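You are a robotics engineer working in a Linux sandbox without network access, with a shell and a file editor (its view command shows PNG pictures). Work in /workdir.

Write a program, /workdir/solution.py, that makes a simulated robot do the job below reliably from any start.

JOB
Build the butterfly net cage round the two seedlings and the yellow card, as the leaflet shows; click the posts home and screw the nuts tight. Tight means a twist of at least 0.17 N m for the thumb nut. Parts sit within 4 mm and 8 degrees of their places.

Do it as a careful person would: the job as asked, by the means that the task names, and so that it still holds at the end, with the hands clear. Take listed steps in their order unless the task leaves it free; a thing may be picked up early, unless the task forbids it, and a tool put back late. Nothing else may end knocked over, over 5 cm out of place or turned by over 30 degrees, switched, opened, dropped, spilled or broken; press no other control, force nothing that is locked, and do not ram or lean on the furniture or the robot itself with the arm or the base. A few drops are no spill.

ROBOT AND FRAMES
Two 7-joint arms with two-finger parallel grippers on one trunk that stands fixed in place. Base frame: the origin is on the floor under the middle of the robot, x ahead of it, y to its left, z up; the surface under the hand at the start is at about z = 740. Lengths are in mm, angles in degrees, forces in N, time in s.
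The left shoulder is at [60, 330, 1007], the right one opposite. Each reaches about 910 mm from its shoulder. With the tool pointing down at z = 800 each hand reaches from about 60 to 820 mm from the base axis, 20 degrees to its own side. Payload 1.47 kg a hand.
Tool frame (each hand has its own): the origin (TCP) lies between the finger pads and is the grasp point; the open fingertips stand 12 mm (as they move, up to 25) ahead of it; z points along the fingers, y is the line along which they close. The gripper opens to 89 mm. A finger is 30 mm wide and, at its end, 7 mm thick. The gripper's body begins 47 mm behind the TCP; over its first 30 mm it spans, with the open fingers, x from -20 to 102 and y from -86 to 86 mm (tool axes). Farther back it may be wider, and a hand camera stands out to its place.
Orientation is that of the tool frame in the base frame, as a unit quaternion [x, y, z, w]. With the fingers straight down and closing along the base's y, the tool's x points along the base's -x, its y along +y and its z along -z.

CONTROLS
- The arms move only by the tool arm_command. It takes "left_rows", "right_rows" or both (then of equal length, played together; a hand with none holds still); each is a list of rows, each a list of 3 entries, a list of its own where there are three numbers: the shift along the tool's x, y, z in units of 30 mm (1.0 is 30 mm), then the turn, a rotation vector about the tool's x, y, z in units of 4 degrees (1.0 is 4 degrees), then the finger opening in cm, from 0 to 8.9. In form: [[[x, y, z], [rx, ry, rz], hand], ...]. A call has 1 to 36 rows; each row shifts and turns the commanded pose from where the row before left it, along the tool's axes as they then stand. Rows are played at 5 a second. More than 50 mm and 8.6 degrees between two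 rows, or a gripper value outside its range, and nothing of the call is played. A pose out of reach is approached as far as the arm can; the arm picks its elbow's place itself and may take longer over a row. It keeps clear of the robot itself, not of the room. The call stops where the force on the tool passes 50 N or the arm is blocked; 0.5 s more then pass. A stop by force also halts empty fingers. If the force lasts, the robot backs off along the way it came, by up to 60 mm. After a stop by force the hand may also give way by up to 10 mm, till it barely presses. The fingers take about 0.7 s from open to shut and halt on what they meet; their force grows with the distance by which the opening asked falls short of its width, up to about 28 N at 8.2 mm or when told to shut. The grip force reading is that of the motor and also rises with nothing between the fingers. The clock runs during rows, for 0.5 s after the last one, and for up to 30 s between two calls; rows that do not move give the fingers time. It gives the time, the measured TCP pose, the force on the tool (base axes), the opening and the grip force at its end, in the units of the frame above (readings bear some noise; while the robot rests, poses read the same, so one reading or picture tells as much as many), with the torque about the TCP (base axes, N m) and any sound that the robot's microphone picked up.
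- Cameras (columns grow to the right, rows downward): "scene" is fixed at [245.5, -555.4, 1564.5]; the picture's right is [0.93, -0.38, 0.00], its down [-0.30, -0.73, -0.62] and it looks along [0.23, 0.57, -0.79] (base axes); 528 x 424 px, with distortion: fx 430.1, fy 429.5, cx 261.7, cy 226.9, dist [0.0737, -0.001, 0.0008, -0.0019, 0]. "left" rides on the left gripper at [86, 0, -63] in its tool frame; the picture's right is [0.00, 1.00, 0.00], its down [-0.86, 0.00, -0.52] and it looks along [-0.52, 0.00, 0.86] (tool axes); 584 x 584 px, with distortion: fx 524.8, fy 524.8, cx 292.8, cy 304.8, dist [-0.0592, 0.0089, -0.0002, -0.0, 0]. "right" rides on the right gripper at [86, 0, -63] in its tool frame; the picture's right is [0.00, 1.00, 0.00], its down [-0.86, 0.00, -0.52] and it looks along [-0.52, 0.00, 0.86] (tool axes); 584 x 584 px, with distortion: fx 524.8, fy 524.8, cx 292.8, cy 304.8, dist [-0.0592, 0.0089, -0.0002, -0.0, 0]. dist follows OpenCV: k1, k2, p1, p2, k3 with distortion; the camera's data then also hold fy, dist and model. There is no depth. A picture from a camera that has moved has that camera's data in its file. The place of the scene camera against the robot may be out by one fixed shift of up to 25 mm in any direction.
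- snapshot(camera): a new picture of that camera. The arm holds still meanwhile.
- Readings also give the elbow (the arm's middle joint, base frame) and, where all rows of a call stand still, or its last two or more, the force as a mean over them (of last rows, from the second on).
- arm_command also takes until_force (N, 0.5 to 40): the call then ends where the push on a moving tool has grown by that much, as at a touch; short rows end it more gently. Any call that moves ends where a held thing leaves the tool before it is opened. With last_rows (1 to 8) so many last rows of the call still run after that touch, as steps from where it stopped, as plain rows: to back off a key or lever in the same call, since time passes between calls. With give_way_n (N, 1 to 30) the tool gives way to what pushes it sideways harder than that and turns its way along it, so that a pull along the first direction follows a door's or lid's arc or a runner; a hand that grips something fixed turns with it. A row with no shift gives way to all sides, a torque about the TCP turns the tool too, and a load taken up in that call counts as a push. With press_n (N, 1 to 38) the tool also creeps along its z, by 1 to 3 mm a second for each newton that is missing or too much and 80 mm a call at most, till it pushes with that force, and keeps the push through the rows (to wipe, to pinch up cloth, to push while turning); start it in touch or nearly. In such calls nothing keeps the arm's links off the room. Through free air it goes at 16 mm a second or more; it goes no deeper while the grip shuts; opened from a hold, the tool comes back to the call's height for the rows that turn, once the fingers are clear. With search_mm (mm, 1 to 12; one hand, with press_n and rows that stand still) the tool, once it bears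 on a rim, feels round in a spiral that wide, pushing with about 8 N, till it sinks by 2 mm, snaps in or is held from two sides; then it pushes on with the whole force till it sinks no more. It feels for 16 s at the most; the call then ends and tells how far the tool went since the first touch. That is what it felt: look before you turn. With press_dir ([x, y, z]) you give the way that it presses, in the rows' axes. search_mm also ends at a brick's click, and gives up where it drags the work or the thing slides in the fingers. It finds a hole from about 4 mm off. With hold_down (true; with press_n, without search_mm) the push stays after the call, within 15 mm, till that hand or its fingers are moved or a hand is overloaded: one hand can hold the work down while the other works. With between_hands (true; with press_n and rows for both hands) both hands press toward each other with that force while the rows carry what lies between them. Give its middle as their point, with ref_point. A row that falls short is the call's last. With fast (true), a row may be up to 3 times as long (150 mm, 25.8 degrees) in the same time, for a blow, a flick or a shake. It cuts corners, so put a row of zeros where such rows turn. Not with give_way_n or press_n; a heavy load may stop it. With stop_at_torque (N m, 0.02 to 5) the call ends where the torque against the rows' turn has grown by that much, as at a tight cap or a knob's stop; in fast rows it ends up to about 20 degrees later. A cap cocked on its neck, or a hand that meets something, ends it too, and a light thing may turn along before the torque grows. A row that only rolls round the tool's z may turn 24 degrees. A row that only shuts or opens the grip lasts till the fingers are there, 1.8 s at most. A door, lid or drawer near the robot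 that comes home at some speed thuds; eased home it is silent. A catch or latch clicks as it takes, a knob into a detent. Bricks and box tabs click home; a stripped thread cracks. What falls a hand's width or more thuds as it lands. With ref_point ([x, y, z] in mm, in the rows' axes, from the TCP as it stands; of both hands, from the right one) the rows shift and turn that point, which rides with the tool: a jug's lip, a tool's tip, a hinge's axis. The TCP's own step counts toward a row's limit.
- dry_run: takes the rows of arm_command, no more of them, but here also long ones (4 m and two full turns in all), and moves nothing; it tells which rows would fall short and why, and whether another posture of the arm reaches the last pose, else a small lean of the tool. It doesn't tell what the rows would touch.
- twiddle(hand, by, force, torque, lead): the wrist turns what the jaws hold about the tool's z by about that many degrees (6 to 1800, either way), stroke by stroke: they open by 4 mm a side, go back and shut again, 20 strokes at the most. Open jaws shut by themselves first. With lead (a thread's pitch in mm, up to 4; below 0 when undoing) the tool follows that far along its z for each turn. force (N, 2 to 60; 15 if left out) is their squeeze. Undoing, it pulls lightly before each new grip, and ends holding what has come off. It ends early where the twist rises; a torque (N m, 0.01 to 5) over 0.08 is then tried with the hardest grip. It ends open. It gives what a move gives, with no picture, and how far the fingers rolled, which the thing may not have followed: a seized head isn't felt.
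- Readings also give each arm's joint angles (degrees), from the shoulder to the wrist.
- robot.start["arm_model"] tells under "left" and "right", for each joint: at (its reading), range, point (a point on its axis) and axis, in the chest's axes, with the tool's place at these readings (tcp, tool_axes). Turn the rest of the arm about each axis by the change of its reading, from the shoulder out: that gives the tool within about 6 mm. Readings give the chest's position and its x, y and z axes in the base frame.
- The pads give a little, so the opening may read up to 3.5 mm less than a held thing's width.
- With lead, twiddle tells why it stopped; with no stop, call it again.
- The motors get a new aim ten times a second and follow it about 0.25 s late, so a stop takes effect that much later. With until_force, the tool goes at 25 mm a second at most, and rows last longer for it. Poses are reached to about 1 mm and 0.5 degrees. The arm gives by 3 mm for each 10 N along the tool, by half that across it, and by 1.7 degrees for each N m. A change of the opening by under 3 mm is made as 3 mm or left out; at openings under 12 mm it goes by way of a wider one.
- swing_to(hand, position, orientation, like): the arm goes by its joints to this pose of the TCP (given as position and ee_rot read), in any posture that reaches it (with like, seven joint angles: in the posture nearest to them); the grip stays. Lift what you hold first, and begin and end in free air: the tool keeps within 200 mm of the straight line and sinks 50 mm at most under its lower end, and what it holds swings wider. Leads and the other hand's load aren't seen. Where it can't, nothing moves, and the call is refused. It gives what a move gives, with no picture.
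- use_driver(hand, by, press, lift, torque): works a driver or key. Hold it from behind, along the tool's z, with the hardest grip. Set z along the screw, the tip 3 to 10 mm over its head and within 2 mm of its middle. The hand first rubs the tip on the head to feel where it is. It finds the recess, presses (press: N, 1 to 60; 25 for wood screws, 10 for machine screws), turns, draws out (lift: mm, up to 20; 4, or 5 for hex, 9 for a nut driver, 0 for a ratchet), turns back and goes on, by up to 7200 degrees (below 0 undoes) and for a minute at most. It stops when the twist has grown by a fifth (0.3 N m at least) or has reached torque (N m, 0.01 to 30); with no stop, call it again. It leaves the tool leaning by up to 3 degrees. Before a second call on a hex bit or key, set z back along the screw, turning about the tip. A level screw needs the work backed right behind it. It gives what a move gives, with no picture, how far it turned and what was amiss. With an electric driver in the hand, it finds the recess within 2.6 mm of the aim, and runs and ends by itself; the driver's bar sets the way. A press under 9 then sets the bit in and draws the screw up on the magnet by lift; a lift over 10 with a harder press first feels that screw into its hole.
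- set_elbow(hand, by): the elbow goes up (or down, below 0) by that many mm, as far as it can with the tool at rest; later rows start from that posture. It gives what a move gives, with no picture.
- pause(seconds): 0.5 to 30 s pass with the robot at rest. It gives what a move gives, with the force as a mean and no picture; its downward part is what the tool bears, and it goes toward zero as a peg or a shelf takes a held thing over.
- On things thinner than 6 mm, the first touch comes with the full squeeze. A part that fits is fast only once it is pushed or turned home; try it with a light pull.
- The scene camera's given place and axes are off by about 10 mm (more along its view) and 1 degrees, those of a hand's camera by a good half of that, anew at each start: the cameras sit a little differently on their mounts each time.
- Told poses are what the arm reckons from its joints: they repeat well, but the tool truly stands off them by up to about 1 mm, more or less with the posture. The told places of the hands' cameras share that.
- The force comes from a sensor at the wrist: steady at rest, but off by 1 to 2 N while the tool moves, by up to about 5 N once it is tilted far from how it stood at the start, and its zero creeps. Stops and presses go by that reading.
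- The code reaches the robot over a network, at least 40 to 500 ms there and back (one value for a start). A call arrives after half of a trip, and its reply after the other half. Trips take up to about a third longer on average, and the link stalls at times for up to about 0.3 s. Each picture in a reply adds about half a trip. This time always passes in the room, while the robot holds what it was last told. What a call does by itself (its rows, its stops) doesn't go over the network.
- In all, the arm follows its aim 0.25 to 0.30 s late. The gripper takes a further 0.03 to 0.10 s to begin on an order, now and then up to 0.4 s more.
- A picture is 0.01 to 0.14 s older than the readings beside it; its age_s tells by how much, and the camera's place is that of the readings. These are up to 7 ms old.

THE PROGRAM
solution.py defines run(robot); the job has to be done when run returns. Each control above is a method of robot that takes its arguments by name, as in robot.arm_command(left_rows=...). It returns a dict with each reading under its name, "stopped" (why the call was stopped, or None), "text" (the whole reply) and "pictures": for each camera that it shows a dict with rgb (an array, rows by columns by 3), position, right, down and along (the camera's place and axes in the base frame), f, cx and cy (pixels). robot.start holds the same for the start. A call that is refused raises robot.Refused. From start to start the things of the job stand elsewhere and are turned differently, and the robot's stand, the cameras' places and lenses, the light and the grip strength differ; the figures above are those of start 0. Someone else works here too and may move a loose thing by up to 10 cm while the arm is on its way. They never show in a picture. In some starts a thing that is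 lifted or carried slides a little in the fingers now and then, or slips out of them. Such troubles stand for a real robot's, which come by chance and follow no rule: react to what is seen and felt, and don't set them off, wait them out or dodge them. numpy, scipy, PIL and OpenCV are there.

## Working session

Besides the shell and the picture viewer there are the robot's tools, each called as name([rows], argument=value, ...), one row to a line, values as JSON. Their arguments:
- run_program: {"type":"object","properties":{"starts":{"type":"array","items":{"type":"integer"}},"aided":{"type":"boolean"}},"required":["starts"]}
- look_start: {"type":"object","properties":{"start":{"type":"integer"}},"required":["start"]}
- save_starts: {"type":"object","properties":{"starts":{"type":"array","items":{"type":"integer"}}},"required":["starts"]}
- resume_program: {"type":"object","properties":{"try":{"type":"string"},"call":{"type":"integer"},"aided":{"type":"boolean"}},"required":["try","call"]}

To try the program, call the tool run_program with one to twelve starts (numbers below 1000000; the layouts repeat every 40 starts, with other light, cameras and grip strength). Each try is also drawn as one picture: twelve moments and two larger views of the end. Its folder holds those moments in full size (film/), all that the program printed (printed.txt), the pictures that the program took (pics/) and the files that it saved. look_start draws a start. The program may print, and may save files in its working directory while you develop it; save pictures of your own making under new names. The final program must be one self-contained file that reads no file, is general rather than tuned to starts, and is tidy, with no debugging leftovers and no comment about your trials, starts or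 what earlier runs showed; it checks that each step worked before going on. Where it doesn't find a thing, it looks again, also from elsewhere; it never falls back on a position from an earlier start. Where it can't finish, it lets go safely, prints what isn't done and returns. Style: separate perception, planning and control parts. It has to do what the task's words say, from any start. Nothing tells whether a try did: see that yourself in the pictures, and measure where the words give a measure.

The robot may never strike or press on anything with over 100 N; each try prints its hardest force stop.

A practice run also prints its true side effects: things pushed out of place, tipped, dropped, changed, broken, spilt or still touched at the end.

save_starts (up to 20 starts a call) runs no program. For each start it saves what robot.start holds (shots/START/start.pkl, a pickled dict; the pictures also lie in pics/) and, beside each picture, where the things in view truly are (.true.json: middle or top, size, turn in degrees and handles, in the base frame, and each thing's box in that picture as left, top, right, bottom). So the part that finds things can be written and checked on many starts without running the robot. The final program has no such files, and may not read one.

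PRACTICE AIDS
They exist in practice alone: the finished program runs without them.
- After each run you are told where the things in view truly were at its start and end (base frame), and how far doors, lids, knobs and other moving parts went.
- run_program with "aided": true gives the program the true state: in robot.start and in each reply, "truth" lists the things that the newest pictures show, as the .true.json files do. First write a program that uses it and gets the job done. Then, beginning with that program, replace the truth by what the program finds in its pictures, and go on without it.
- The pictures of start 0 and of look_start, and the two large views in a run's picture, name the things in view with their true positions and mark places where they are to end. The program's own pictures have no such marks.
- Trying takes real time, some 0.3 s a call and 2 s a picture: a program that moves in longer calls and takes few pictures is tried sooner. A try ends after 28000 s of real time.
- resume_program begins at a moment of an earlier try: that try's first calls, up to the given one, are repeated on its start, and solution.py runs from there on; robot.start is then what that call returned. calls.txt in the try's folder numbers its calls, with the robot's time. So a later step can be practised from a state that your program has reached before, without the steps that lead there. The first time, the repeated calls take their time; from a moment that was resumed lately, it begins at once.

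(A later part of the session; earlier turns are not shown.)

```bash
cd /workdir && sed -n 298,358p src/g_job.py; cat src/f_control.py; cat src/dev_tail.py build.py
```

```text
            self.bench.go_over(arm, goal)
            above = shift(z=min(arm.pose[2, 3] - goal[2, 3], careful)) @ goal
        arm.follow([above])
        arm.settle(above, 0.8)
        if arm.feel_to(goal, 5, 5.0) and distance(arm.pose, goal) > 2:
            raise Mishap("the hand met something on its way to a part")

    def confirm(self, move):
        """Look at a move's part from close by; returns the move as it is then to be made."""
        part, before = move.part, move.part.pose
        note("take", part.kind.name, move.side, round(move.cost, 1), place_of(move.pick), yaw_and_swing(move.pick), *([] if is_upright(part) else [(move.how.height, move.how.depth, move.how.scoop, move.how.width, tilt_of(move.target))]))  # dev
        self.bench.examine(part, self.bench.arms[move.side], move.pick)
        if angle_between(before[:3, 2], part.pose[:3, 2]) < 12:
            hows = [how for how in handlings(part) if (how.seats, how.across) == (move.how.seats, move.how.across)]
            found = moves(self.scene, part, move.target, max(move.how.drop, move.drop + 1), hows)
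            move = self.choose([other for other in found if other.side == move.side and other.cost < move.cost + 1.5])
            if move:
                return move
        raise Moved(f"a {part.kind.name} has to be taken in another way")

    def take(self, move):
        self.move = move = self.confirm(move)
        arm, part, how = self.arm, move.part, move.how
        arm.set_fingers(move.opening)
        self.reach_down(arm, move.pick, how.depth + 25)
        arm.settle(move.pick, 0.6)
        arm.set_fingers(how.squeeze)
        note("gripped", arm.opening, arm.reading("force"), place_of(arm.pose) - place_of(move.pick), arm.reading("joint angles").round())  # dev
        if how.scoop:
            self.lift_sheet()
        self.check_hold()
        self.hold(inverse(move.grasp))
        self.scene.loose.remove(part)

    def lift_sheet(self):
        """Raise a scooped sheet by its edge, so that it swings into line with the fingers."""
        arm, skin = self.arm, self.move.part.kind.shape.skin
        lowest = apply(arm.pose @ inverse(self.move.grasp), skin)[:, 2].min()
        rise = apply(self.move.part.pose, skin)[:, 2].min() - lowest + 5
        arm.play(arm.steps_to(line(arm.pose, shift(z=rise) @ arm.pose, 5.0)), rest=2)
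        note("scooped", rise, arm.opening)  # dev

    def goal(self):
        """The tool's pose at which the held part is at its target."""
        return self.scene.base @ self.move.target @ inverse(self.held)

    def height_left(self):
        return self.arm.pose[2, 3] - self.goal()[2, 3]

    def hover(self, entry):
        """Bring the held part over its target and see how it sits in the fingers; returns the view."""
        arm, kind = self.arm, self.move.part.kind
        aside = -unit(self.goal()[:2, 0]) * self.move.how.aside
        self.bench.go_over(arm, shift(*aside, entry + 15) @ self.goal())
        arm.play([], rest=2)
        self.check_hold()
        view = arm.look()
        held, fit = fit_held(kind, view, self.held, arm.slack)
        note("held", fit, place_of(self.move.grasp @ held), turn_of(self.move.grasp @ held), arm.opening)  # dev
        keep(view, "hover", self.scene, kind, self.held, self.move.target)  # dev
        if fit.share > 0.5:


# ======================================================================================
# Control
# ======================================================================================

MOST_ROWS, ROW_SHIFT, ROW_TURN, ROW_ROLL = 36, 45.0, 8.0, 22.0
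OPEN = 89.0
POSTURE = [0, 0, 0, 100, 0, 100, 0]         # joint angles with the elbow up, and shoulder and wrist unwound
WINDS_UP = "joint 1 at its end"


class Mishap(Exception):
    """A step did not go as planned."""


class Link:
    """The robot and its newest readings."""

    def __init__(self, robot):
        self.robot, self.readings = robot, dict(robot.start)
        self.snaps = 0                      # how often a part was heard to click home

    def call(self, control, **arguments):
        try:
            reply = getattr(self.robot, control)(**arguments)
        except self.robot.Refused as refusal:
            raise Mishap(f"the robot refused {control}: {refusal}") from refusal
        self.readings.update(reply)
        self.snaps += "snap" in str(reply.get("heard"))
        trace_call(control, arguments, reply)  # dev
        return reply


def line(start, goal, step=ROW_SHIFT):
    """Poses on the straight line to a goal, a row apart."""
    rotation = turn_of(inverse(start) @ goal)
    count = int(max(distance(start, goal) / step, np.linalg.norm(rotation) / ROW_TURN)) + 1
    return [shift(*((place_of(goal) - place_of(start)) * k / count)) @ start @ turn(*(rotation * k / count))
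            for k in range(1, count + 1)]


class Arm:
    def __init__(self, link, side):
        self.link, self.side = link, side
        self.order = OPEN                   # the opening that is asked of the fingers
        self.load = np.zeros((0, 3))        # points on what it holds, in the tool's frame
        self.slack = 0.0                    # how far that could slide down in the fingers
        self.eye = Eye(link.readings["pictures"][side], self.pose)

    def reading(self, name):
        return np.array(self.link.readings[f"{self.side}_{name}"], float)

    @property
    def pose(self):
        pose = shift(*self.reading("position"))
        pose[:3, :3] = Rotation.from_quat(self.reading("ee_rot")).as_matrix()
        return pose

    @property
    def opening(self):
        return float(self.reading("grip_width"))

    def look(self):
        picture = self.link.call("snapshot", camera=self.side)["pictures"][self.side]
        return View(picture, self.eye, place_of(self.pose), self.opening)

    def rows(self, steps):
        return [[(place_of(step) / 30).tolist(), (turn_of(step) / 4).tolist(), self.order / 10] for step in steps]

    def steps_to(self, poses):
        return [inverse(before) @ after for before, after in zip([self.pose, *poses], poses)]

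    def play(self, steps, rest=0, **options):
        """Play steps in the tool's frame and some rows of rest; returns why they were stopped, or None."""
        rows = self.rows([*steps, *[shift()] * rest])
        for first in range(0, len(rows), MOST_ROWS):
            reply = self.link.call("arm_command", **{f"{self.side}_rows": rows[first:first + MOST_ROWS]}, **options)
            if reply["stopped"]:
                return reply["stopped"]
        return None

    def follow(self, poses, rest=1):
        """Go through free air along poses."""
        dense = [pose for before, after in zip([self.pose, *poses], poses) for pose in line(before, after)]
        stopped = self.play(self.steps_to(dense), rest)
        if not stopped and 10 < distance(self.pose, poses[-1]) < 30:
            stopped = self.play(self.steps_to(line(self.pose, poses[-1])), 1)
        if stopped or distance(self.pose, poses[-1]) > 10:
            note("short", self.side, self.reading("joint angles"), self.reading("elbow"), place_of(poses[-1]), distance(self.pose, poses[-1]))  # dev
            raise Mishap(f"the {self.side} arm did not get there: {stopped or 'out of reach'}")

    def dry_run(self, *ways):
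        """What the robot says of some lists of poses, followed one after the other."""
        count = MOST_ROWS // len(ways) - 2
        picked = [pose for way in ways for pose in [*way[:-2][::len(way) // count + 1], *way[-2:]]]
        return self.link.call("dry_run", **{f"{self.side}_rows": self.rows(self.steps_to(picked))})["text"]

    def reaches(self, *ways):
        """Whether the arm can follow some ways, if need be after its shoulder was unwound."""
        verdict = self.dry_run(*ways)
        return "every row is in reach" in verdict or WINDS_UP in verdict

    def settle(self, goal, within=0.45):
        """Work off what the arm misses of a pose close by."""
        for _ in range(5):
            if distance(self.pose, goal) < within and np.linalg.norm(turn_of(inverse(self.pose) @ goal)) < 0.3:
                return
            self.follow([goal])

    def feel_to(self, goal, force, step=4.0):
        """Go straight to a pose, slowly; returns whether something stopped the tool on its way."""
        return bool(self.play(self.steps_to(line(self.pose, goal, step)), rest=1, until_force=force))

    def is_wound_up(self):
        """Whether the shoulder has gone the long way round. With a load, only near its end does that count."""
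        swivel, lean = self.reading("joint angles")[:2]
        return lean < 0 and abs(swivel) > (150 if len(self.load) else 75)

    def swing_to(self, goal):
        """Go to a pose by the joints, into the unwound posture."""
        self.link.call("swing_to", hand=self.side, position=place_of(goal).tolist(),
                       orientation=Rotation.from_matrix(goal[:3, :3]).as_quat().tolist(), like=POSTURE)

    def twist(self, point):
        """The torque on the tool about the vertical through a point, in N m."""
        lever = (place_of(self.pose) - point) / 1000
        return float((self.reading("moment") + np.cross(lever, self.reading("force")))[2])

    def set_fingers(self, opening):
        self.order = opening
        self.play([], rest=2)

    def press(self, force, rows=10, **options):
        """Push straight down with a force, and give way to what pushes from the side."""
        self.play([], rows, press_n=force, press_dir=(-self.pose[2, :3]).tolist(), **options)

    def wipe(self, offset, force):
        """Go sideways while pushing down with a force."""
        self.play(self.steps_to(line(self.pose, shift(*offset) @ self.pose, 5.0)), press_n=force,
                  press_dir=(-self.pose[2, :3]).tolist())

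    def unload(self):
        self.press(1, give_way_n=1)


class Screwing:
    """Strokes of a hand that turn a thumb nut about its upright stud.

    The pads creep under load, so the twist is read right after each step. Three readings count.
    """

    PITCH, STEP = 1.0, 6.0
    BEARING, TIGHT, LEAST = 0.06, 0.23, 0.195   # twists in N m: the nut bears; the aim; the least that will do

    def __init__(self, arm, axis, start, angle):
        self.arm, self.axis, self.start, self.angle = arm, axis, start, angle
        self.bears, self.twists = False, []
        self.zero = None                    # what the sensor reads without a load, by the angle turned

    def steps(self, by, most):
        """Equal steps that turn the tool clockwise about the stud and follow its thread."""
        count = max(1, int(np.ceil(abs(by) / most)))
        moved = shift(z=-self.PITCH * by / count / 360) @ turned_about(self.axis, (0, 0, -by / count), self.start)
        return [inverse(self.start) @ moved] * count

    def turned(self):
        return wrapped(-turn_of(self.arm.pose @ inverse(self.start))[2] - 90) + 90

    def turn_back(self, *then):
        self.arm.play([*self.steps(-self.turned(), ROW_ROLL), *then], rest=1, fast=True)

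    def gauge(self):
        """Make a stroke with open fingers, since the sensor's zero changes with the arm's posture."""
        self.arm.settle(self.start, 1.3)
        readings = []
        for _ in range(12):
            self.arm.play(self.steps(self.angle / 12, self.STEP / 2))
            readings.append((self.turned(), self.arm.twist(self.axis)))
        self.zero = np.poly1d(np.polyfit(*zip(*readings), 2))
        note("gauged", np.round(100 * np.array(readings)[:, 1]))  # dev
        self.turn_back()

    def twist(self):
        return sorted([0, 0, 0, *self.twists])[-3]

    def has_ended(self):
        """Whether the nut is tight, or has borne for so long that the fingers or the cage must be slipping."""
        return self.twist() >= self.TIGHT or sum(twist > 2 * self.BEARING for twist in self.twists) > 11

    def advance(self):
        """Turn on briskly until the nut bears, and from then on by small steps."""
        if self.bears:
            self.arm.play(self.steps(self.STEP, self.STEP / 2))
            self.twists.append(self.arm.twist(self.axis) - self.zero(self.turned()))
            if len(self.twists) > 2 and np.mean(self.twists[-5:]) < self.BEARING / 2:
                self.bears, self.twists = False, []
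        else:
            brisk = self.steps(self.angle - self.turned(), ROW_TURN)
            self.bears = bool(self.arm.play(brisk, stop_at_torque=self.BEARING))

    def stroke(self):
        """Grip, turn, let go and turn back."""
        arm, push = self.arm, inverse(self.start) @ shift(z=-0.7) @ self.start
        arm.settle(self.start, 1.3)
        at_rest = arm.twist(self.axis) - self.zero(0)  # dev
        arm.order = 0
        arm.play([shift(), push])
        if not 19 < arm.opening < 28:
            raise Mishap("there is no nut between the fingers")
        for _ in range(40):
            self.advance()
            if self.has_ended() or self.turned() > self.angle - self.STEP:
                break
        note("stroke", self.turned(), round(100 * at_rest), arm.reading("force"), arm.opening, np.round(np.array(self.twists) * 100))  # dev
        arm.set_fingers(HANDLING[NUT].wide)
        note("   open", round(100 * (arm.twist(self.axis) - self.zero(self.turned())))) if self.has_ended() else 0  # dev
        if not self.has_ended():
            self.turn_back(inverse(push))

    def run(self):
        """Returns whether the nut is tight."""
        self.gauge()
        for _ in range(int(6.5 * 360 / self.angle) + 1):
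            if not self.has_ended():
                self.stroke()
        return self.twist() >= self.LEAST


import pickle, time, traceback
np.set_printoptions(precision=1, suppress=True, linewidth=200)
DEV = dict(bench=None, kept=[], log=open('log.txt', 'w'), calls=0)
def _f(x):
    if isinstance(x, Fit): return '[%.2f %.2f/%d]' % (x.share, x.weakest, x.matched)
    if isinstance(x, (float, np.floating)): return '%.2f' % x
    if isinstance(x, tuple): return ' '.join(_f(v) for v in x)
    return str(x)
def note(*a):
    DEV['log'].write('#%d t%.0f %s\n' % (DEV['calls'], DEV['bench'].link.readings['t'], ' '.join(_f(x) for x in a))); DEV['log'].flush()
def trace_call(control, arguments, reply):
    DEV['calls'] += 1
    if control == 'dry_run':
        if 'every row' not in reply['text']: note('   dry', reply['text'][:150])
        return
    if reply.get('heard') or (reply.get('stopped') and not arguments.get('until_force')): note('   reply', control, reply.get('heard'), reply.get('stopped'))
def _scene(s):
    names = {k.shape: k.name for k in NEEDED}; hold = {k.holder: k.name for k in NEEDED if k.holder}
    return dict(base=s.base, board=s.board, holders=[(hold[h], p) for h, p in s.holders], loose=[(p.kind.name, p.pose) for p in s.loose], built=[(k.name, p) for k, p in s.built])
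def keep(view, tag, scene, kind, held, target):
    b = DEV['bench']; v = {k: x for k, x in view.__dict__.items() if k not in ('_kept', 'eye')}; v['rgb'] = cv2.imencode('.png', v['rgb'])[1]
    DEV['kept'].append(dict(tag=tag, view=v, eye=dict(view.eye.__dict__), scene=_scene(scene), kind=kind.name, held=held, target=target, truth=b.link.readings.get('truth'), call=DEV['calls'],
                            eyes={s: dict(a.eye.__dict__) for s, a in b.arms.items()}))
def start_dev(bench): DEV['bench'] = bench
_run = run
def run(robot):
    try: _run(robot)
    except Exception:
        note(traceback.format_exc()); print(traceback.format_exc()[-700:])
    pickle.dump(DEV['kept'], open('kept.pkl', 'wb'))
import os,sys
src=''.join(open('src/'+f).read() for f in sorted(os.listdir('src')) if f[1]=='_')
if 'final' in sys.argv: src=''.join(l for l in src.splitlines(True) if not l.rstrip().endswith('# dev'))
else: src+=open('src/dev_tail.py').read()+''.join(open(a).read() for a in sys.argv[1:])
compile(src,'solution.py','exec'); open('solution.py','w').write(src); print(len(src.splitlines()),'lines')
```

```bash
cd /workdir && cat src/e_plan.py
```

```text
# ======================================================================================
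# Planning
# ======================================================================================

SHOULDERS = {"left": np.array([60.0, 330.0, 1007.3]), "right": np.array([60.0, -330.0, 1007.3])}
FULL_STRETCH = 643.0            # from shoulder to wrist, with a little to spare
FOLDED = 215.0                  # the least room between a wrist and a shoulder
WRIST_TURN = 112.0              # either way from the middle of its range
CLEARANCES = {9: 0.0, 5: 0.5, 2: 2.0, 0: 4.0}       # room beside the hand, and the cost of having no more
WRIST_BULK = np.vstack([level(circle(230), z) for z in (-210, -260, -310)])       # where the wrist may stand out to
NEAR, FAR = 8, 24               # room kept on the way, close to its ends and elsewhere


def wrist_of(tool):
    return place_of(tool) - 247 * tool[:3, 2]


def wrist_room(tool):
    return min(np.linalg.norm(wrist_of(tool) - shoulder) for shoulder in SHOULDERS.values())


def stretch(side, tool):
    """How far the arm has to stretch for a pose of its tool."""
    span = wrist_of(tool) - SHOULDERS[side]
    along = span @ tool[:3, 2]
    return np.hypot(along, np.sqrt(max(span @ span - along ** 2, 0)) - 76)


def easy_yaw(side, point):
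    """The tool's yaw at which the wrist is in the middle of its range."""
    return heading(point - SHOULDERS[side]) + 180


def winding(side, tool):
    return wrapped(yaw_and_swing(tool)[0] - easy_yaw(side, place_of(tool)))


def in_reach(side, tool):
    return stretch(side, tool) <= FULL_STRETCH and wrist_room(tool) >= FOLDED and abs(winding(side, tool)) <= WRIST_TURN


class Heights:
    """How high things stand at each place. What is above them can go straight up and down."""

    def __init__(self, chart):
        self.charts = {margin: cv2.dilate(chart, disc(margin)) for margin in (*CLEARANCES, NEAR, FAR)}

    @classmethod
    def of(cls, scene, without=None):
        chart = blank_map(scene.board_height - BOARD_HEIGHT)
        solids = [apply(pose, solid.corners) for shape, pose in scene.things(without) for solid in shape.solids]
        for corners in sorted([scene.board, *solids], key=lambda points: points[:, 2].max()):
            paint(chart, corners, corners[:, 2].max())
        unseen = int(cells(scene.board.max(0) + 35)[0])
        chart[:, unseen:] = scene.board_height + 250
        return cls(chart)

    def under(self, points, margin):
        """The greatest height within a margin of each point."""
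        columns, rows = np.clip(np.rint(cells(points)).astype(int), 0, np.array(MAP_SIZE) - 1).T
        return self.charts[margin][rows, columns]

    def lack(self, points, margin):
        """How far points have to rise to be above everything within a margin of them."""
        return float(np.max(self.under(points, margin) - points[:, 2]))


def blend(side, start, goal, count):
    """Poses along a straight line, with the wrist turning the way that its range allows."""
    ends = [[*place_of(pose), easy_yaw(side, place_of(pose)) + winding(side, pose), *yaw_and_swing(pose)[1]]
            for pose in (start, goal)]
    return [shift(*row[:3]) @ turn(*row[4:]) @ attitude(row[3]) for row in np.linspace(*ends, count + 1)]


def route(side, start, goal, outline, heights, slack=0.0):
    """A way over everything for points on the tool: straight up, then across to above the goal.

    Across, it runs higher by the slack, and bends to where the arm can reach.
    """
    swivel = abs(winding(side, goal) - winding(side, start)) + np.linalg.norm(turn_of(inverse(start) @ goal))
    poses = blend(side, start, goal, int(max(distance(start, goal) / 25, swivel / 8)) + 1)
    for _ in range(3):
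        needs = []
        for pose in poses:
            points = apply(pose, outline)
            away = min(np.abs(points - apply(end, outline))[:, :2].max() for end in (start, goal))
            lack = heights.lack(points, NEAR) + 10 if away < 40 else heights.lack(points, FAR) + 22
            needs.append(pose[2, 3] + lack + slack)
        needs[0], needs[-1] = max(needs[0], start[2, 3]), max(needs[-1], goal[2, 3])
        levels = np.minimum(np.maximum.accumulate(needs), np.maximum.accumulate(needs[::-1])[::-1])
        for pose, z in zip(poses, levels):
            pose[2, 3] = z
            inward = unit(SHOULDERS[side][:2] - pose[:2, 3])
            pose[:2, 3] += inward * max(0, stretch(side, pose) - FULL_STRETCH) * 1.1
            pose[0, 3] += max(0, FOLDED - 15 - wrist_room(pose))
    return [shift(z=max(0.0, heights.lack(apply(start, outline), NEAR) + 10)) @ start, *poses]


def viewpoints(side, eye, target, away, heights, like=None):
    """Tool poses whose camera looks at a target from so far away; the nearest to like come first."""
    yaw = easy_yaw(side, target)
    like = attitude(yaw, -31) if like is None else like - shift(*place_of(like)) + np.eye(4)
    attitudes = [like] + [attitude(yaw + by, lean) for by in range(-90, 91, 15) for lean in (0, -15, -31, -45, -60)]
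    for pose in sorted(attitudes, key=lambda pose: np.linalg.norm(turn_of(inverse(like) @ pose))):
        tool = shift(*(target - apply(pose @ eye.mount, [0, 0, away]))) @ pose
        sight = apply(tool @ eye.mount, np.linspace([0, 0, 0], [0, 0, away - 75], 40))
        if (in_reach(side, tool) and heights.lack(apply(tool, hand_shape(89).skin), NEAR) < -10
                and heights.lack(sight, 2) < 0):
            yield tool


@dataclass(frozen=True)
class Handling:
    width: float                # of the part between the pads
    squeeze: float              # the opening that is asked to hold it
    wide: float                 # the opening on the way in and out
    height: float               # of the gripped point on the part
    pads: tuple                 # which point of the pads comes there: x, and how far behind the tips
    leans: tuple                # of the tool, about the line along which it closes
    step: float                 # between the directions from which the part can be gripped
    entry: float                # how far over its seat it starts to go in
    push: float                 # the force that sets it down
    inside: float               # how far over its seat it is surely in
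    offsets: tuple = (0,)       # of the gripped point along the part, towards the camera
    drop: float = 0.0           # how far over its seat it may be let go
    aside: float = 0.0          # how far beside its seat it is held to be looked at
    pokes: tuple = ()           # offsets at which it is tried, if sliding over the rim would swing it
    floor: float = -np.inf      # the lowest height on the part that the fingers may come to
    across: float = 0.0         # the turn about the part's axis of the line along which the fingers close
    scoop: float = 0.0          # how much steeper than a lying sheet the tool comes, with one finger under its edge
    seats: bool = True          # whether a part that is held so can be put into its seat

    @property
    def depth(self):
        """How deep the part goes between the fingers, and so how far it could slide down in them."""
        return self.pads[0][1]

    @property
    def openings(self):
        """The usual opening and a narrow one for tight places, with their costs."""
        return {self.wide: 0.0} if self.scoop else {self.wide: 0.0, max(self.width + 8, 12): 1.2}


SMALL_LEANS = (0, -8, -15, -22, -30, 8, 15, 22, 30)
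ALL_LEANS = (*SMALL_LEANS, -38, -45, -52, -60, 38, 45, 52, 60)
ANY_LEANS = (*ALL_LEANS, *range(-135, -74, 15), *range(75, 136, 15))
PANEL_PADS = ((0, 36), (0, 28), (0, 20))
PANEL_POKES = ((0, 0), (2.5, 0), (-2.5, 0), (0, 1.5), (0, -1.5), (5, 0), (-5, 0), (8, 0), (-8, 0))
POST_POKES = tuple(sorted(itertools.product(np.arange(-2.8, 3, 1.4), repeat=2), key=np.linalg.norm)[:21])
HANDLING = {
    CARD: Handling(3, 0, 18, CARD_HEIGHT, ((0, 42), (0, 30), (0, 18), (20, 18), (-20, 18)), SMALL_LEANS, 180,
                   SINK, 4, 8, aside=14),
    SEEDLING: Handling(50, 46, 70, POT_HEIGHT - 2, ((0, 18), (0, 11)), ALL_LEANS, 15, SINK, 4, 6),
    POST: Handling(22, 0, 42, PEG + POST_BODY, ((0, 52),), (0, -8, -15, -22, 8, 15), 90, PEG, 6, 6,
                   aside=14, pokes=POST_POKES),
    SHORT_PANEL: Handling(4, 0, 18, PANEL_HEIGHT, PANEL_PADS, ALL_LEANS, 180, POST_BODY, 6, 10,
                          (0, -15, 15), 25, pokes=PANEL_POKES),
    LONG_PANEL: Handling(4, 0, 18, PANEL_HEIGHT, PANEL_PADS, ALL_LEANS, 180, POST_BODY, 6, 10,
                         (18, 40, -20, -40, -58), 25, pokes=PANEL_POKES),
    ROOF: Handling(25, 0, 45, KNOB_TOP, ((0, 18), (0, 15), (0, 13)), (0, -8, -15, -22, 8, 15), 15, STUD, 5, 6,
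                   floor=ROOF_PLATE + 2.5),
    NUT: Handling(25, 0, 40, 9.5, ((0, 6.5), (7, 5), (-7, 5), (0, 4), (10.5, 4), (-10.5, 4)), ANY_LEANS, 18,
                  STUD - ROOF_PLATE, 5, 6, aside=14),
}


def sheet_grips(kind, length):
    """Ways to take a fallen sheet by its faces: at its top or at a side, in line with it or scooping."""
    top = replace(HANDLING[kind], leans=(0, -20, 20, -40, 40), offsets=tuple(np.array([0, 1, -1, 2, -2]) * (length / 2 - 2) / 2))
    sides = [replace(top, height=top.height - below, offsets=(end * length / 2,), leans=(-45 * end, -60 * end, -75 * end))
             for end in (1, -1) for below in (4, 16, 28, 40)]
    return [replace(how, pads=((0, depth),), scoop=scoop, wide=max(18, round(7 + (depth * np.sin(angle) + 6) / np.cos(angle))))
            for how in (top, *sides) for depth in (26, 18, 13) for scoop, angle in zip(SCOOPS, np.radians(SCOOPS))]


def pinches(how, heights, depth, slants):
    """Ways to take a lying part from above with the fingertips, or with their corners where the tool slants."""
    return [replace(how, height=height, leans=(slant - 90, slant + 90), pads=((13 * int(np.sign(slant)), depth),), seats=False)
            for height in heights for slant in slants]


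SCOOPS = (0, 15, 30, 45)
RIGHTING = {                    # how parts are taken that have fallen
    CARD: sheet_grips(CARD, 45) + pinches(replace(HANDLING[CARD], width=45, squeeze=43.5, wide=60, aside=0, across=90),
                                          (39, 25, 53, 12, 66), 1.3, (0, 20, -20, 40, -40)),
    SEEDLING: [replace(HANDLING[SEEDLING], seats=False)],
    POST: [HANDLING[POST], *(replace(HANDLING[POST], height=height, pads=((7, 7), (-7, 7), (7, 5), (-7, 5)),
                                     leans=(-45, 45, -38, 38, -52, 52, -60, 60), seats=False) for height in (75, 95, 55)),
           *pinches(HANDLING[POST], (62, 85, 40, 100, 25), 6, (0, 25, -25))],
    SHORT_PANEL: sheet_grips(SHORT_PANEL, 108),
    LONG_PANEL: sheet_grips(LONG_PANEL, 178),
    ROOF: [HANDLING[ROOF]],
    NUT: [replace(HANDLING[NUT], pads=(*HANDLING[NUT].pads, (0, 2), (0, 0.5)), seats=False)],
}
HALFWAY = {                     # poses over the ground from which they can be stood up
    POST: [shift(z=11) @ turn(x=by) @ shift(z=-62) for by in (90, -90)],
    NUT: [shift(z=12.2) @ turn(y=90) @ shift(z=-9.5) @ turn(z=by) for by in (0, 180)],
}


def is_upright(part):
    return tilt_of(part.pose) < 8


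def handlings(part):
    return [HANDLING[part.kind]] if is_upright(part) else RIGHTING[part.kind]


@lru_cache(maxsize=None)
def grasp_styles(how):
    """Ways to hold a part: a cost and the tool's pose in the part's frame, camera towards +x."""
    styles = []
    for lean, (x, depth), (number, offset) in itertools.product(how.leans, how.pads, enumerate(how.offsets)):
        pad = shift(x, 0, tip_depth(how.width) - depth)
        style = turn(z=how.across) @ shift(offset, 0, how.height) @ attitude(180, lean) @ inverse(pad)
        if apply(style, hand_shape(how.width).skin)[:, 2].min() >= how.floor:
            cost = abs(lean) * (0.04 if lean > 0 else 0.03) + 0.12 * (how.depth - depth) + 0.3 * number
            styles.append((cost + 0.3 * max(0, abs(x) - 7) + 1.5 * max(0, 4 - depth), style))
    return styles


@dataclass(order=True)
class Station:
    """What it takes to work at a pose."""
    cost: float
    lack: float                 # how far above the pose the hand has to stay
    opening: float


def is_askew(tool):
    """Whether the fingers close along a sloping line, and so have to come to a part lengthwise, not from above."""
    return abs(tool[2, 1]) > 0.14


def station(side, tool, heights, openings, load, drop=0.0):
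    """The easiest way to work at a pose, or None."""
    if tool[2, 2] > -0.25 or not in_reach(side, tool):
        return None
    wrist_is_near = heights.lack(apply(tool, WRIST_BULK), NEAR) > 0
    if wrist_is_near and tool[2, 2] > -0.45:
        return None
    options = []
    for opening, cost in openings.items():
        if not options or min(options).cost > cost:
            hand = apply(tool, hand_shape(opening).skin)
            if is_askew(tool):
                hand = np.vstack([hand - back * tool[:3, 2] for back in (0, 15, 30, 50)])
            lacks = {margin: max(0.0, heights.lack(hand, margin) + 1.5) for margin in CLEARANCES}
            options += [Station(cost + CLEARANCES[margin] + 0.06 * lack, lack, opening)
                        for margin, lack in lacks.items() if lack <= drop]
    if not options:
        return None
    rise = max(heights.lack(hand, NEAR), heights.lack(apply(tool, load), NEAR)) + 10
    best, reach = min(options), stretch(side, shift(z=rise) @ tool)
    best.cost += 0.04 * max(0, reach - 615) + 0.01 * max(0, FOLDED + 70 - wrist_room(tool))
    best.cost += 0.6 * (winding(side, tool) / WRIST_TURN) ** 2 + 2.5 * wrist_is_near
    return best if reach <= FULL_STRETCH else None


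def is_close(first, second):
    return distance(first, second) < 45 and np.linalg.norm(turn_of(inverse(first) @ second)) < 10


@dataclass
class Move:
    """A way to take a part to a target."""
    cost: float
    side: str
    part: Part
    how: Handling
    start: np.ndarray           # the tool's pose in the part's frame as the fingers close,
    grasp: np.ndarray           # and once the part is lifted
    target: np.ndarray          # the part's pose on the base
    drop: float
    opening: float              # of the fingers on the way in and out

    @property
    def pick(self):
        return self.part.pose @ self.start

    def starts_like(self, other):
        return self.side == other.side and self.part is other.part and is_close(self.pick, other.pick)

    def is_like(self, other):
        return self.starts_like(other) and is_close(self.target @ self.grasp, other.target @ other.grasp)


def rocks(part):
    """Turns and small tilts that a grip may give a part, or that leave it the same, with their costs."""
    if part.kind in PANELS and not is_upright(part):
        return [(0, turned_about(part.kind.middle * UP, (0, by, 0), shift())) for by in (0, 180)]
    return [(0.4 * abs(by), turn(x=by)) for by in ((0, 3, -3) if part.kind is LONG_PANEL else (0,))]


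def scooping(tool, how):
    """The step from a grip in line with a sheet to a steeper one that has the lower finger just under its edge."""
    way, edge = np.sign(tool[2, 1] * how.scoop), (tip_depth(how.width) - how.depth) * UP
    return turned_about(edge, (way * how.scoop, 0, 0), shift(y=way * (how.wide / 2 - 5)))


def picks(side, part, how, style, heights):
    """The station, start and grasp of each direction from which a part can be taken in a style."""
    load = apply(inverse(style), part.kind.shape.skin)
    all_round = part.kind.period or abs(wrapped(tilt_of(part.pose), 180)) < 8
    for yaw, (cost, rock) in itertools.product(np.arange(0, 360, how.step if all_round else 180), rocks(part)):
        start = rock @ turn(z=yaw) @ style
        start = start @ scooping(part.pose @ start, how)
        if first := station(side, part.pose @ start, heights, how.openings, load):
            first.cost += cost + 0.03 * how.scoop + 0.1 * max(0, HANDLING[part.kind].depth - how.depth) * (part.kind in SHEETS)
            yield first, start, turn(z=yaw) @ style if part.kind.period else style


def moves(scene, part, target, drop, hows):
    """All ways to take a part to a target on the base with one of some handlings, the best first."""
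    kind, heights, found, stations = part.kind, Heights.of(scene, part), [], {}
    for how, side in itertools.product(hows, SHOULDERS):
        targets = [target @ turn(z=yaw) if kind.period else turned_about(place_of(target), yaw * UP, target)
                   for yaw in np.arange(0, 360, kind.period or how.step)]
        for cost, style in grasp_styles(how):
            for (first, start, grasp), turned in itertools.product(picks(side, part, how, style, heights), targets):
                key = side, how.wide, np.int32(np.round(100 * turned @ grasp)).tobytes()
                if key not in stations:
                    load = apply(inverse(grasp), kind.shape.skin)
                    stations[key] = station(side, scene.base @ turned @ grasp, heights, how.openings, load, drop)
                if last := stations[key]:
                    outward = unit(place_of(target)[:2]) @ (turned @ grasp)[:2, 0]
                    found.append(Move(cost + first.cost + last.cost - 0.3 * outward, side, part, how, start, grasp,
                                      turned, last.lack, min(first.opening, last.opening)))
    return sorted(found, key=lambda move: move.cost)


def moves_to_seat(scene, parts, seat):
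    """All ways to take one of some parts straight to a seat, the best first."""
    found = []
    for part in parts:
        hows = [how for how in handlings(part) if how.seats]
        found += moves(scene, part, seat, HANDLING[part.kind].drop, hows)
    return sorted(found, key=lambda move: move.cost)


def can_be_picked(scene, part):
    heights = Heights.of(scene, part)
    return any(first.cost < 1.5 for side in SHOULDERS for how in handlings(part) for _, style in grasp_styles(how)
               for first, _, _ in picks(side, part, how, style, heights))


def stays_handy(scene, nut):
    """Whether a nut can still be taken once the roof is on, even if the cage has shifted towards it."""
    towards = 15 * unit((nut.middle - place_of(scene.base)) * [1, 1, 0])
    later = Scene(shift(*towards) @ scene.base, scene.board, scene.holders,
                  [part for part in scene.loose if part.kind is NUT],
                  [(kind, seat) for kind, seats in LEAFLET if kind is not NUT for seat in seats])
    return is_upright(nut) and can_be_picked(later, nut)


def free_spots(scene, part):
    """Upright poses on the board with room all round, those that both arms reach best first."""
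    taken = blank_map()
    for shape, pose in scene.things(part):
        paint(taken, apply(pose, shape.box.corners), 1)
    room = cv2.distanceTransform(np.uint8(taken == 0), cv2.DIST_L2, 3) * CELL
    spots = []
    for x, y, _ in grid(460, 460, 0, 20) + scene.board.mean(0):
        spot = shift(x, y, scene.board_height)
        if inside(scene.board, (x, y)) > 32 and sample(room, cells((x, y))) > 45:
            reach = max(stretch(side, spot @ shift(z=30) @ TOOL_DOWN) for side in SHOULDERS)
            spots.append((max(reach, 560) - 2 * min(sample(room, cells((x, y))), 75), spot))
    return [spot for _, spot in sorted(spots, key=lambda entry: entry[0])]


def overhangs(scene):
    """Poses of the card flat on the base, with its top beyond an edge."""
    return [scene.base @ turn(z=yaw) @ shift(half + 27, along, 1.5) @ turn(y=90) @ turn(z=90) @ shift(z=-CARD_HEIGHT)
            for yaw, half, spread in ((0, 115, 30), (90, 80, 60), (180, 115, 30), (270, 80, 60)) for along in (0, spread, -spread)]


def interim_places(scene, part, is_good):
    """Lists of poses in which a part would be easier to take, the best list first.

    A sheet goes into an empty holder, anything else on a free spot. Where that cannot be done in
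    one go, the card is laid where it can be scooped up, and a post or a nut is laid in the open.
    """
    def good(poses):
        return (pose for pose in poses if is_good(scene.without(part), Part(part.kind, pose)))

    if part.kind in SHEETS:
        yield good(pose for shape, pose in scene.holders if shape is part.kind.holder
                   and all(other is part or distance(pose, other.pose) > 8 for other in scene.loose))
        yield good(overhangs(scene) if part.kind is CARD else [])
        return
    spots, heights = [], Heights.of(scene, part)
    for spot in free_spots(scene, part):
        if len(spots) < 12 and all(distance(spot, other) > 45 for other in spots):
            spots.append(spot)
    yield good(spots)
    for posture in HALFWAY.get(part.kind, []):
        yield (spot @ posture for spot in good(spots)
               if heights.lack(apply(spot @ posture, part.kind.shape.skin), NEAR) < 1)


def interim_moves(scene, part, is_good):
    """Ways to put a part in a place for which is_good holds, or halfway there; the best first."""
    for places in interim_places(scene, part, is_good):
        lists = (moves(scene, part, inverse(scene.base) @ place, 11 if part.kind is NUT else 1,
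                       [how for how in handlings(part) if not how.across or tilt_of(place) > 45]) for place in places)
        yield from sorted(itertools.chain(*itertools.islice(filter(None, lists), 3)), key=lambda move: move.cost)


def upper_face(part):
    """The one of a part's axes that points most nearly up."""
    axis = part.pose[:3, np.argmax(abs(part.pose[2, :3]))]
    return axis * np.sign(axis[2])


def slid(part, offset, heights):
    """The pose of a part after it is slid by an offset, or None if it would run into something or tip."""
    skin = part.kind.shape.skin
    pose = shift(*offset) @ turned_about(part.middle, swing_between(upper_face(part), UP), part.pose)
    points, levels = apply(pose, skin), apply(part.pose, skin)[:, 2]
    if (heights.under(points, 5).max() > (levels.max() - 1 if part.kind in SHEETS else levels.min() + 3)
            or any(heights.under(points - back * offset, 0).max() > levels.max() - 1 for back in (0.3, 0.6))):
        return None
    under = heights.under(points, 0)
    borne = cv2.convexHull(np.float32(points[under > under.max() - 1, :2]))[:, 0]
    return shift(z=under.max() - points[:, 2].min()) @ pose if inside(borne, part.middle + offset) > 6 else None


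def drags(scene, part, is_good):
    """Ways to slide a lying part with shut fingers until is_good holds: the arm, its first pose and the offset."""
    face = upper_face(part)
    thickness = np.ptp(apply(part.pose, part.kind.shape.skin) @ face)
    if face[2] < 0.8 or thickness > 26 or part.kind is ROOF:
        return
    heights, hand = Heights.of(scene, part), hand_shape(0).skin
    for offset in (offset for length in (25, 40, 60, 85, 110) for offset in level(circle(2 * length, sides=16), 0)):
        end = slid(part, offset, heights)
        if end is None or not is_good(scene.without(part), Part(part.kind, end)):
            continue
        rise = max(0, apply(end, part.kind.middle * UP)[2] - part.middle[2])
        for lean, by, side in itertools.product((0, -20, 20, -40), (0, -45, 45, -90, 90), SHOULDERS):
            tool = attitude(easy_yaw(side, part.middle) + by, lean)
            tip = apply(tool, [13 * np.sign(lean), 0, tip_depth(0)])
            tool = shift(*(part.middle + thickness / 2 * UP - tip)) @ tool
            way = [tool, *(shift(*(offset * k + rise * UP)) @ tool for k in (0.33, 0.67, 1))]
            if all(in_reach(side, pose) and heights.lack(apply(pose, hand), 5) < -1 for pose in way):
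                yield side, tool, offset
                break


def is_at(part, target):
    """Whether a part sits at a target already."""
    off = inverse(target) @ part.pose
    skew = wrapped(heading(off[:3, 0]), part.kind.period) if part.kind.period else 0
    return np.linalg.norm(apply(off, part.kind.middle * UP) - part.kind.middle * UP) < 3 and tilt_of(off) < 8 and abs(skew) < 4


def stroke_plans(scene, seat):
    """Ways to turn a nut: the arm, the grasp at the start of a stroke and its angle; best first."""
    how, found = HANDLING[NUT], []
    heights = Heights.of(replace(scene, built=[entry for entry in scene.built if distance(entry[1], seat) > 15]))
    for side, (cost, style) in itertools.product(SHOULDERS, grasp_styles(how)):
        grasps = [turn(z=yaw) @ style for yaw in np.arange(0, -360, -how.step)]
        stations = [station(side, scene.base @ seat @ grasp, heights, how.openings, np.zeros((1, 3))) for grasp in grasps]
        for first, count in itertools.product(range(len(grasps)), (2, 4, 6, 8)):
            run = (stations * 2)[first:first + count + 1]
            if all(entry and entry.opening == how.wide for entry in run):
                found.append((cost + max(run).cost + 6 / count, side, grasps[first], count * how.step))
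    return [entry[1:] for entry in sorted(found, key=lambda entry: entry[0])]
```

```bash
cd /workdir && cp -r src src_bak7 && python3 build.py
```

```text
2540 lines
```

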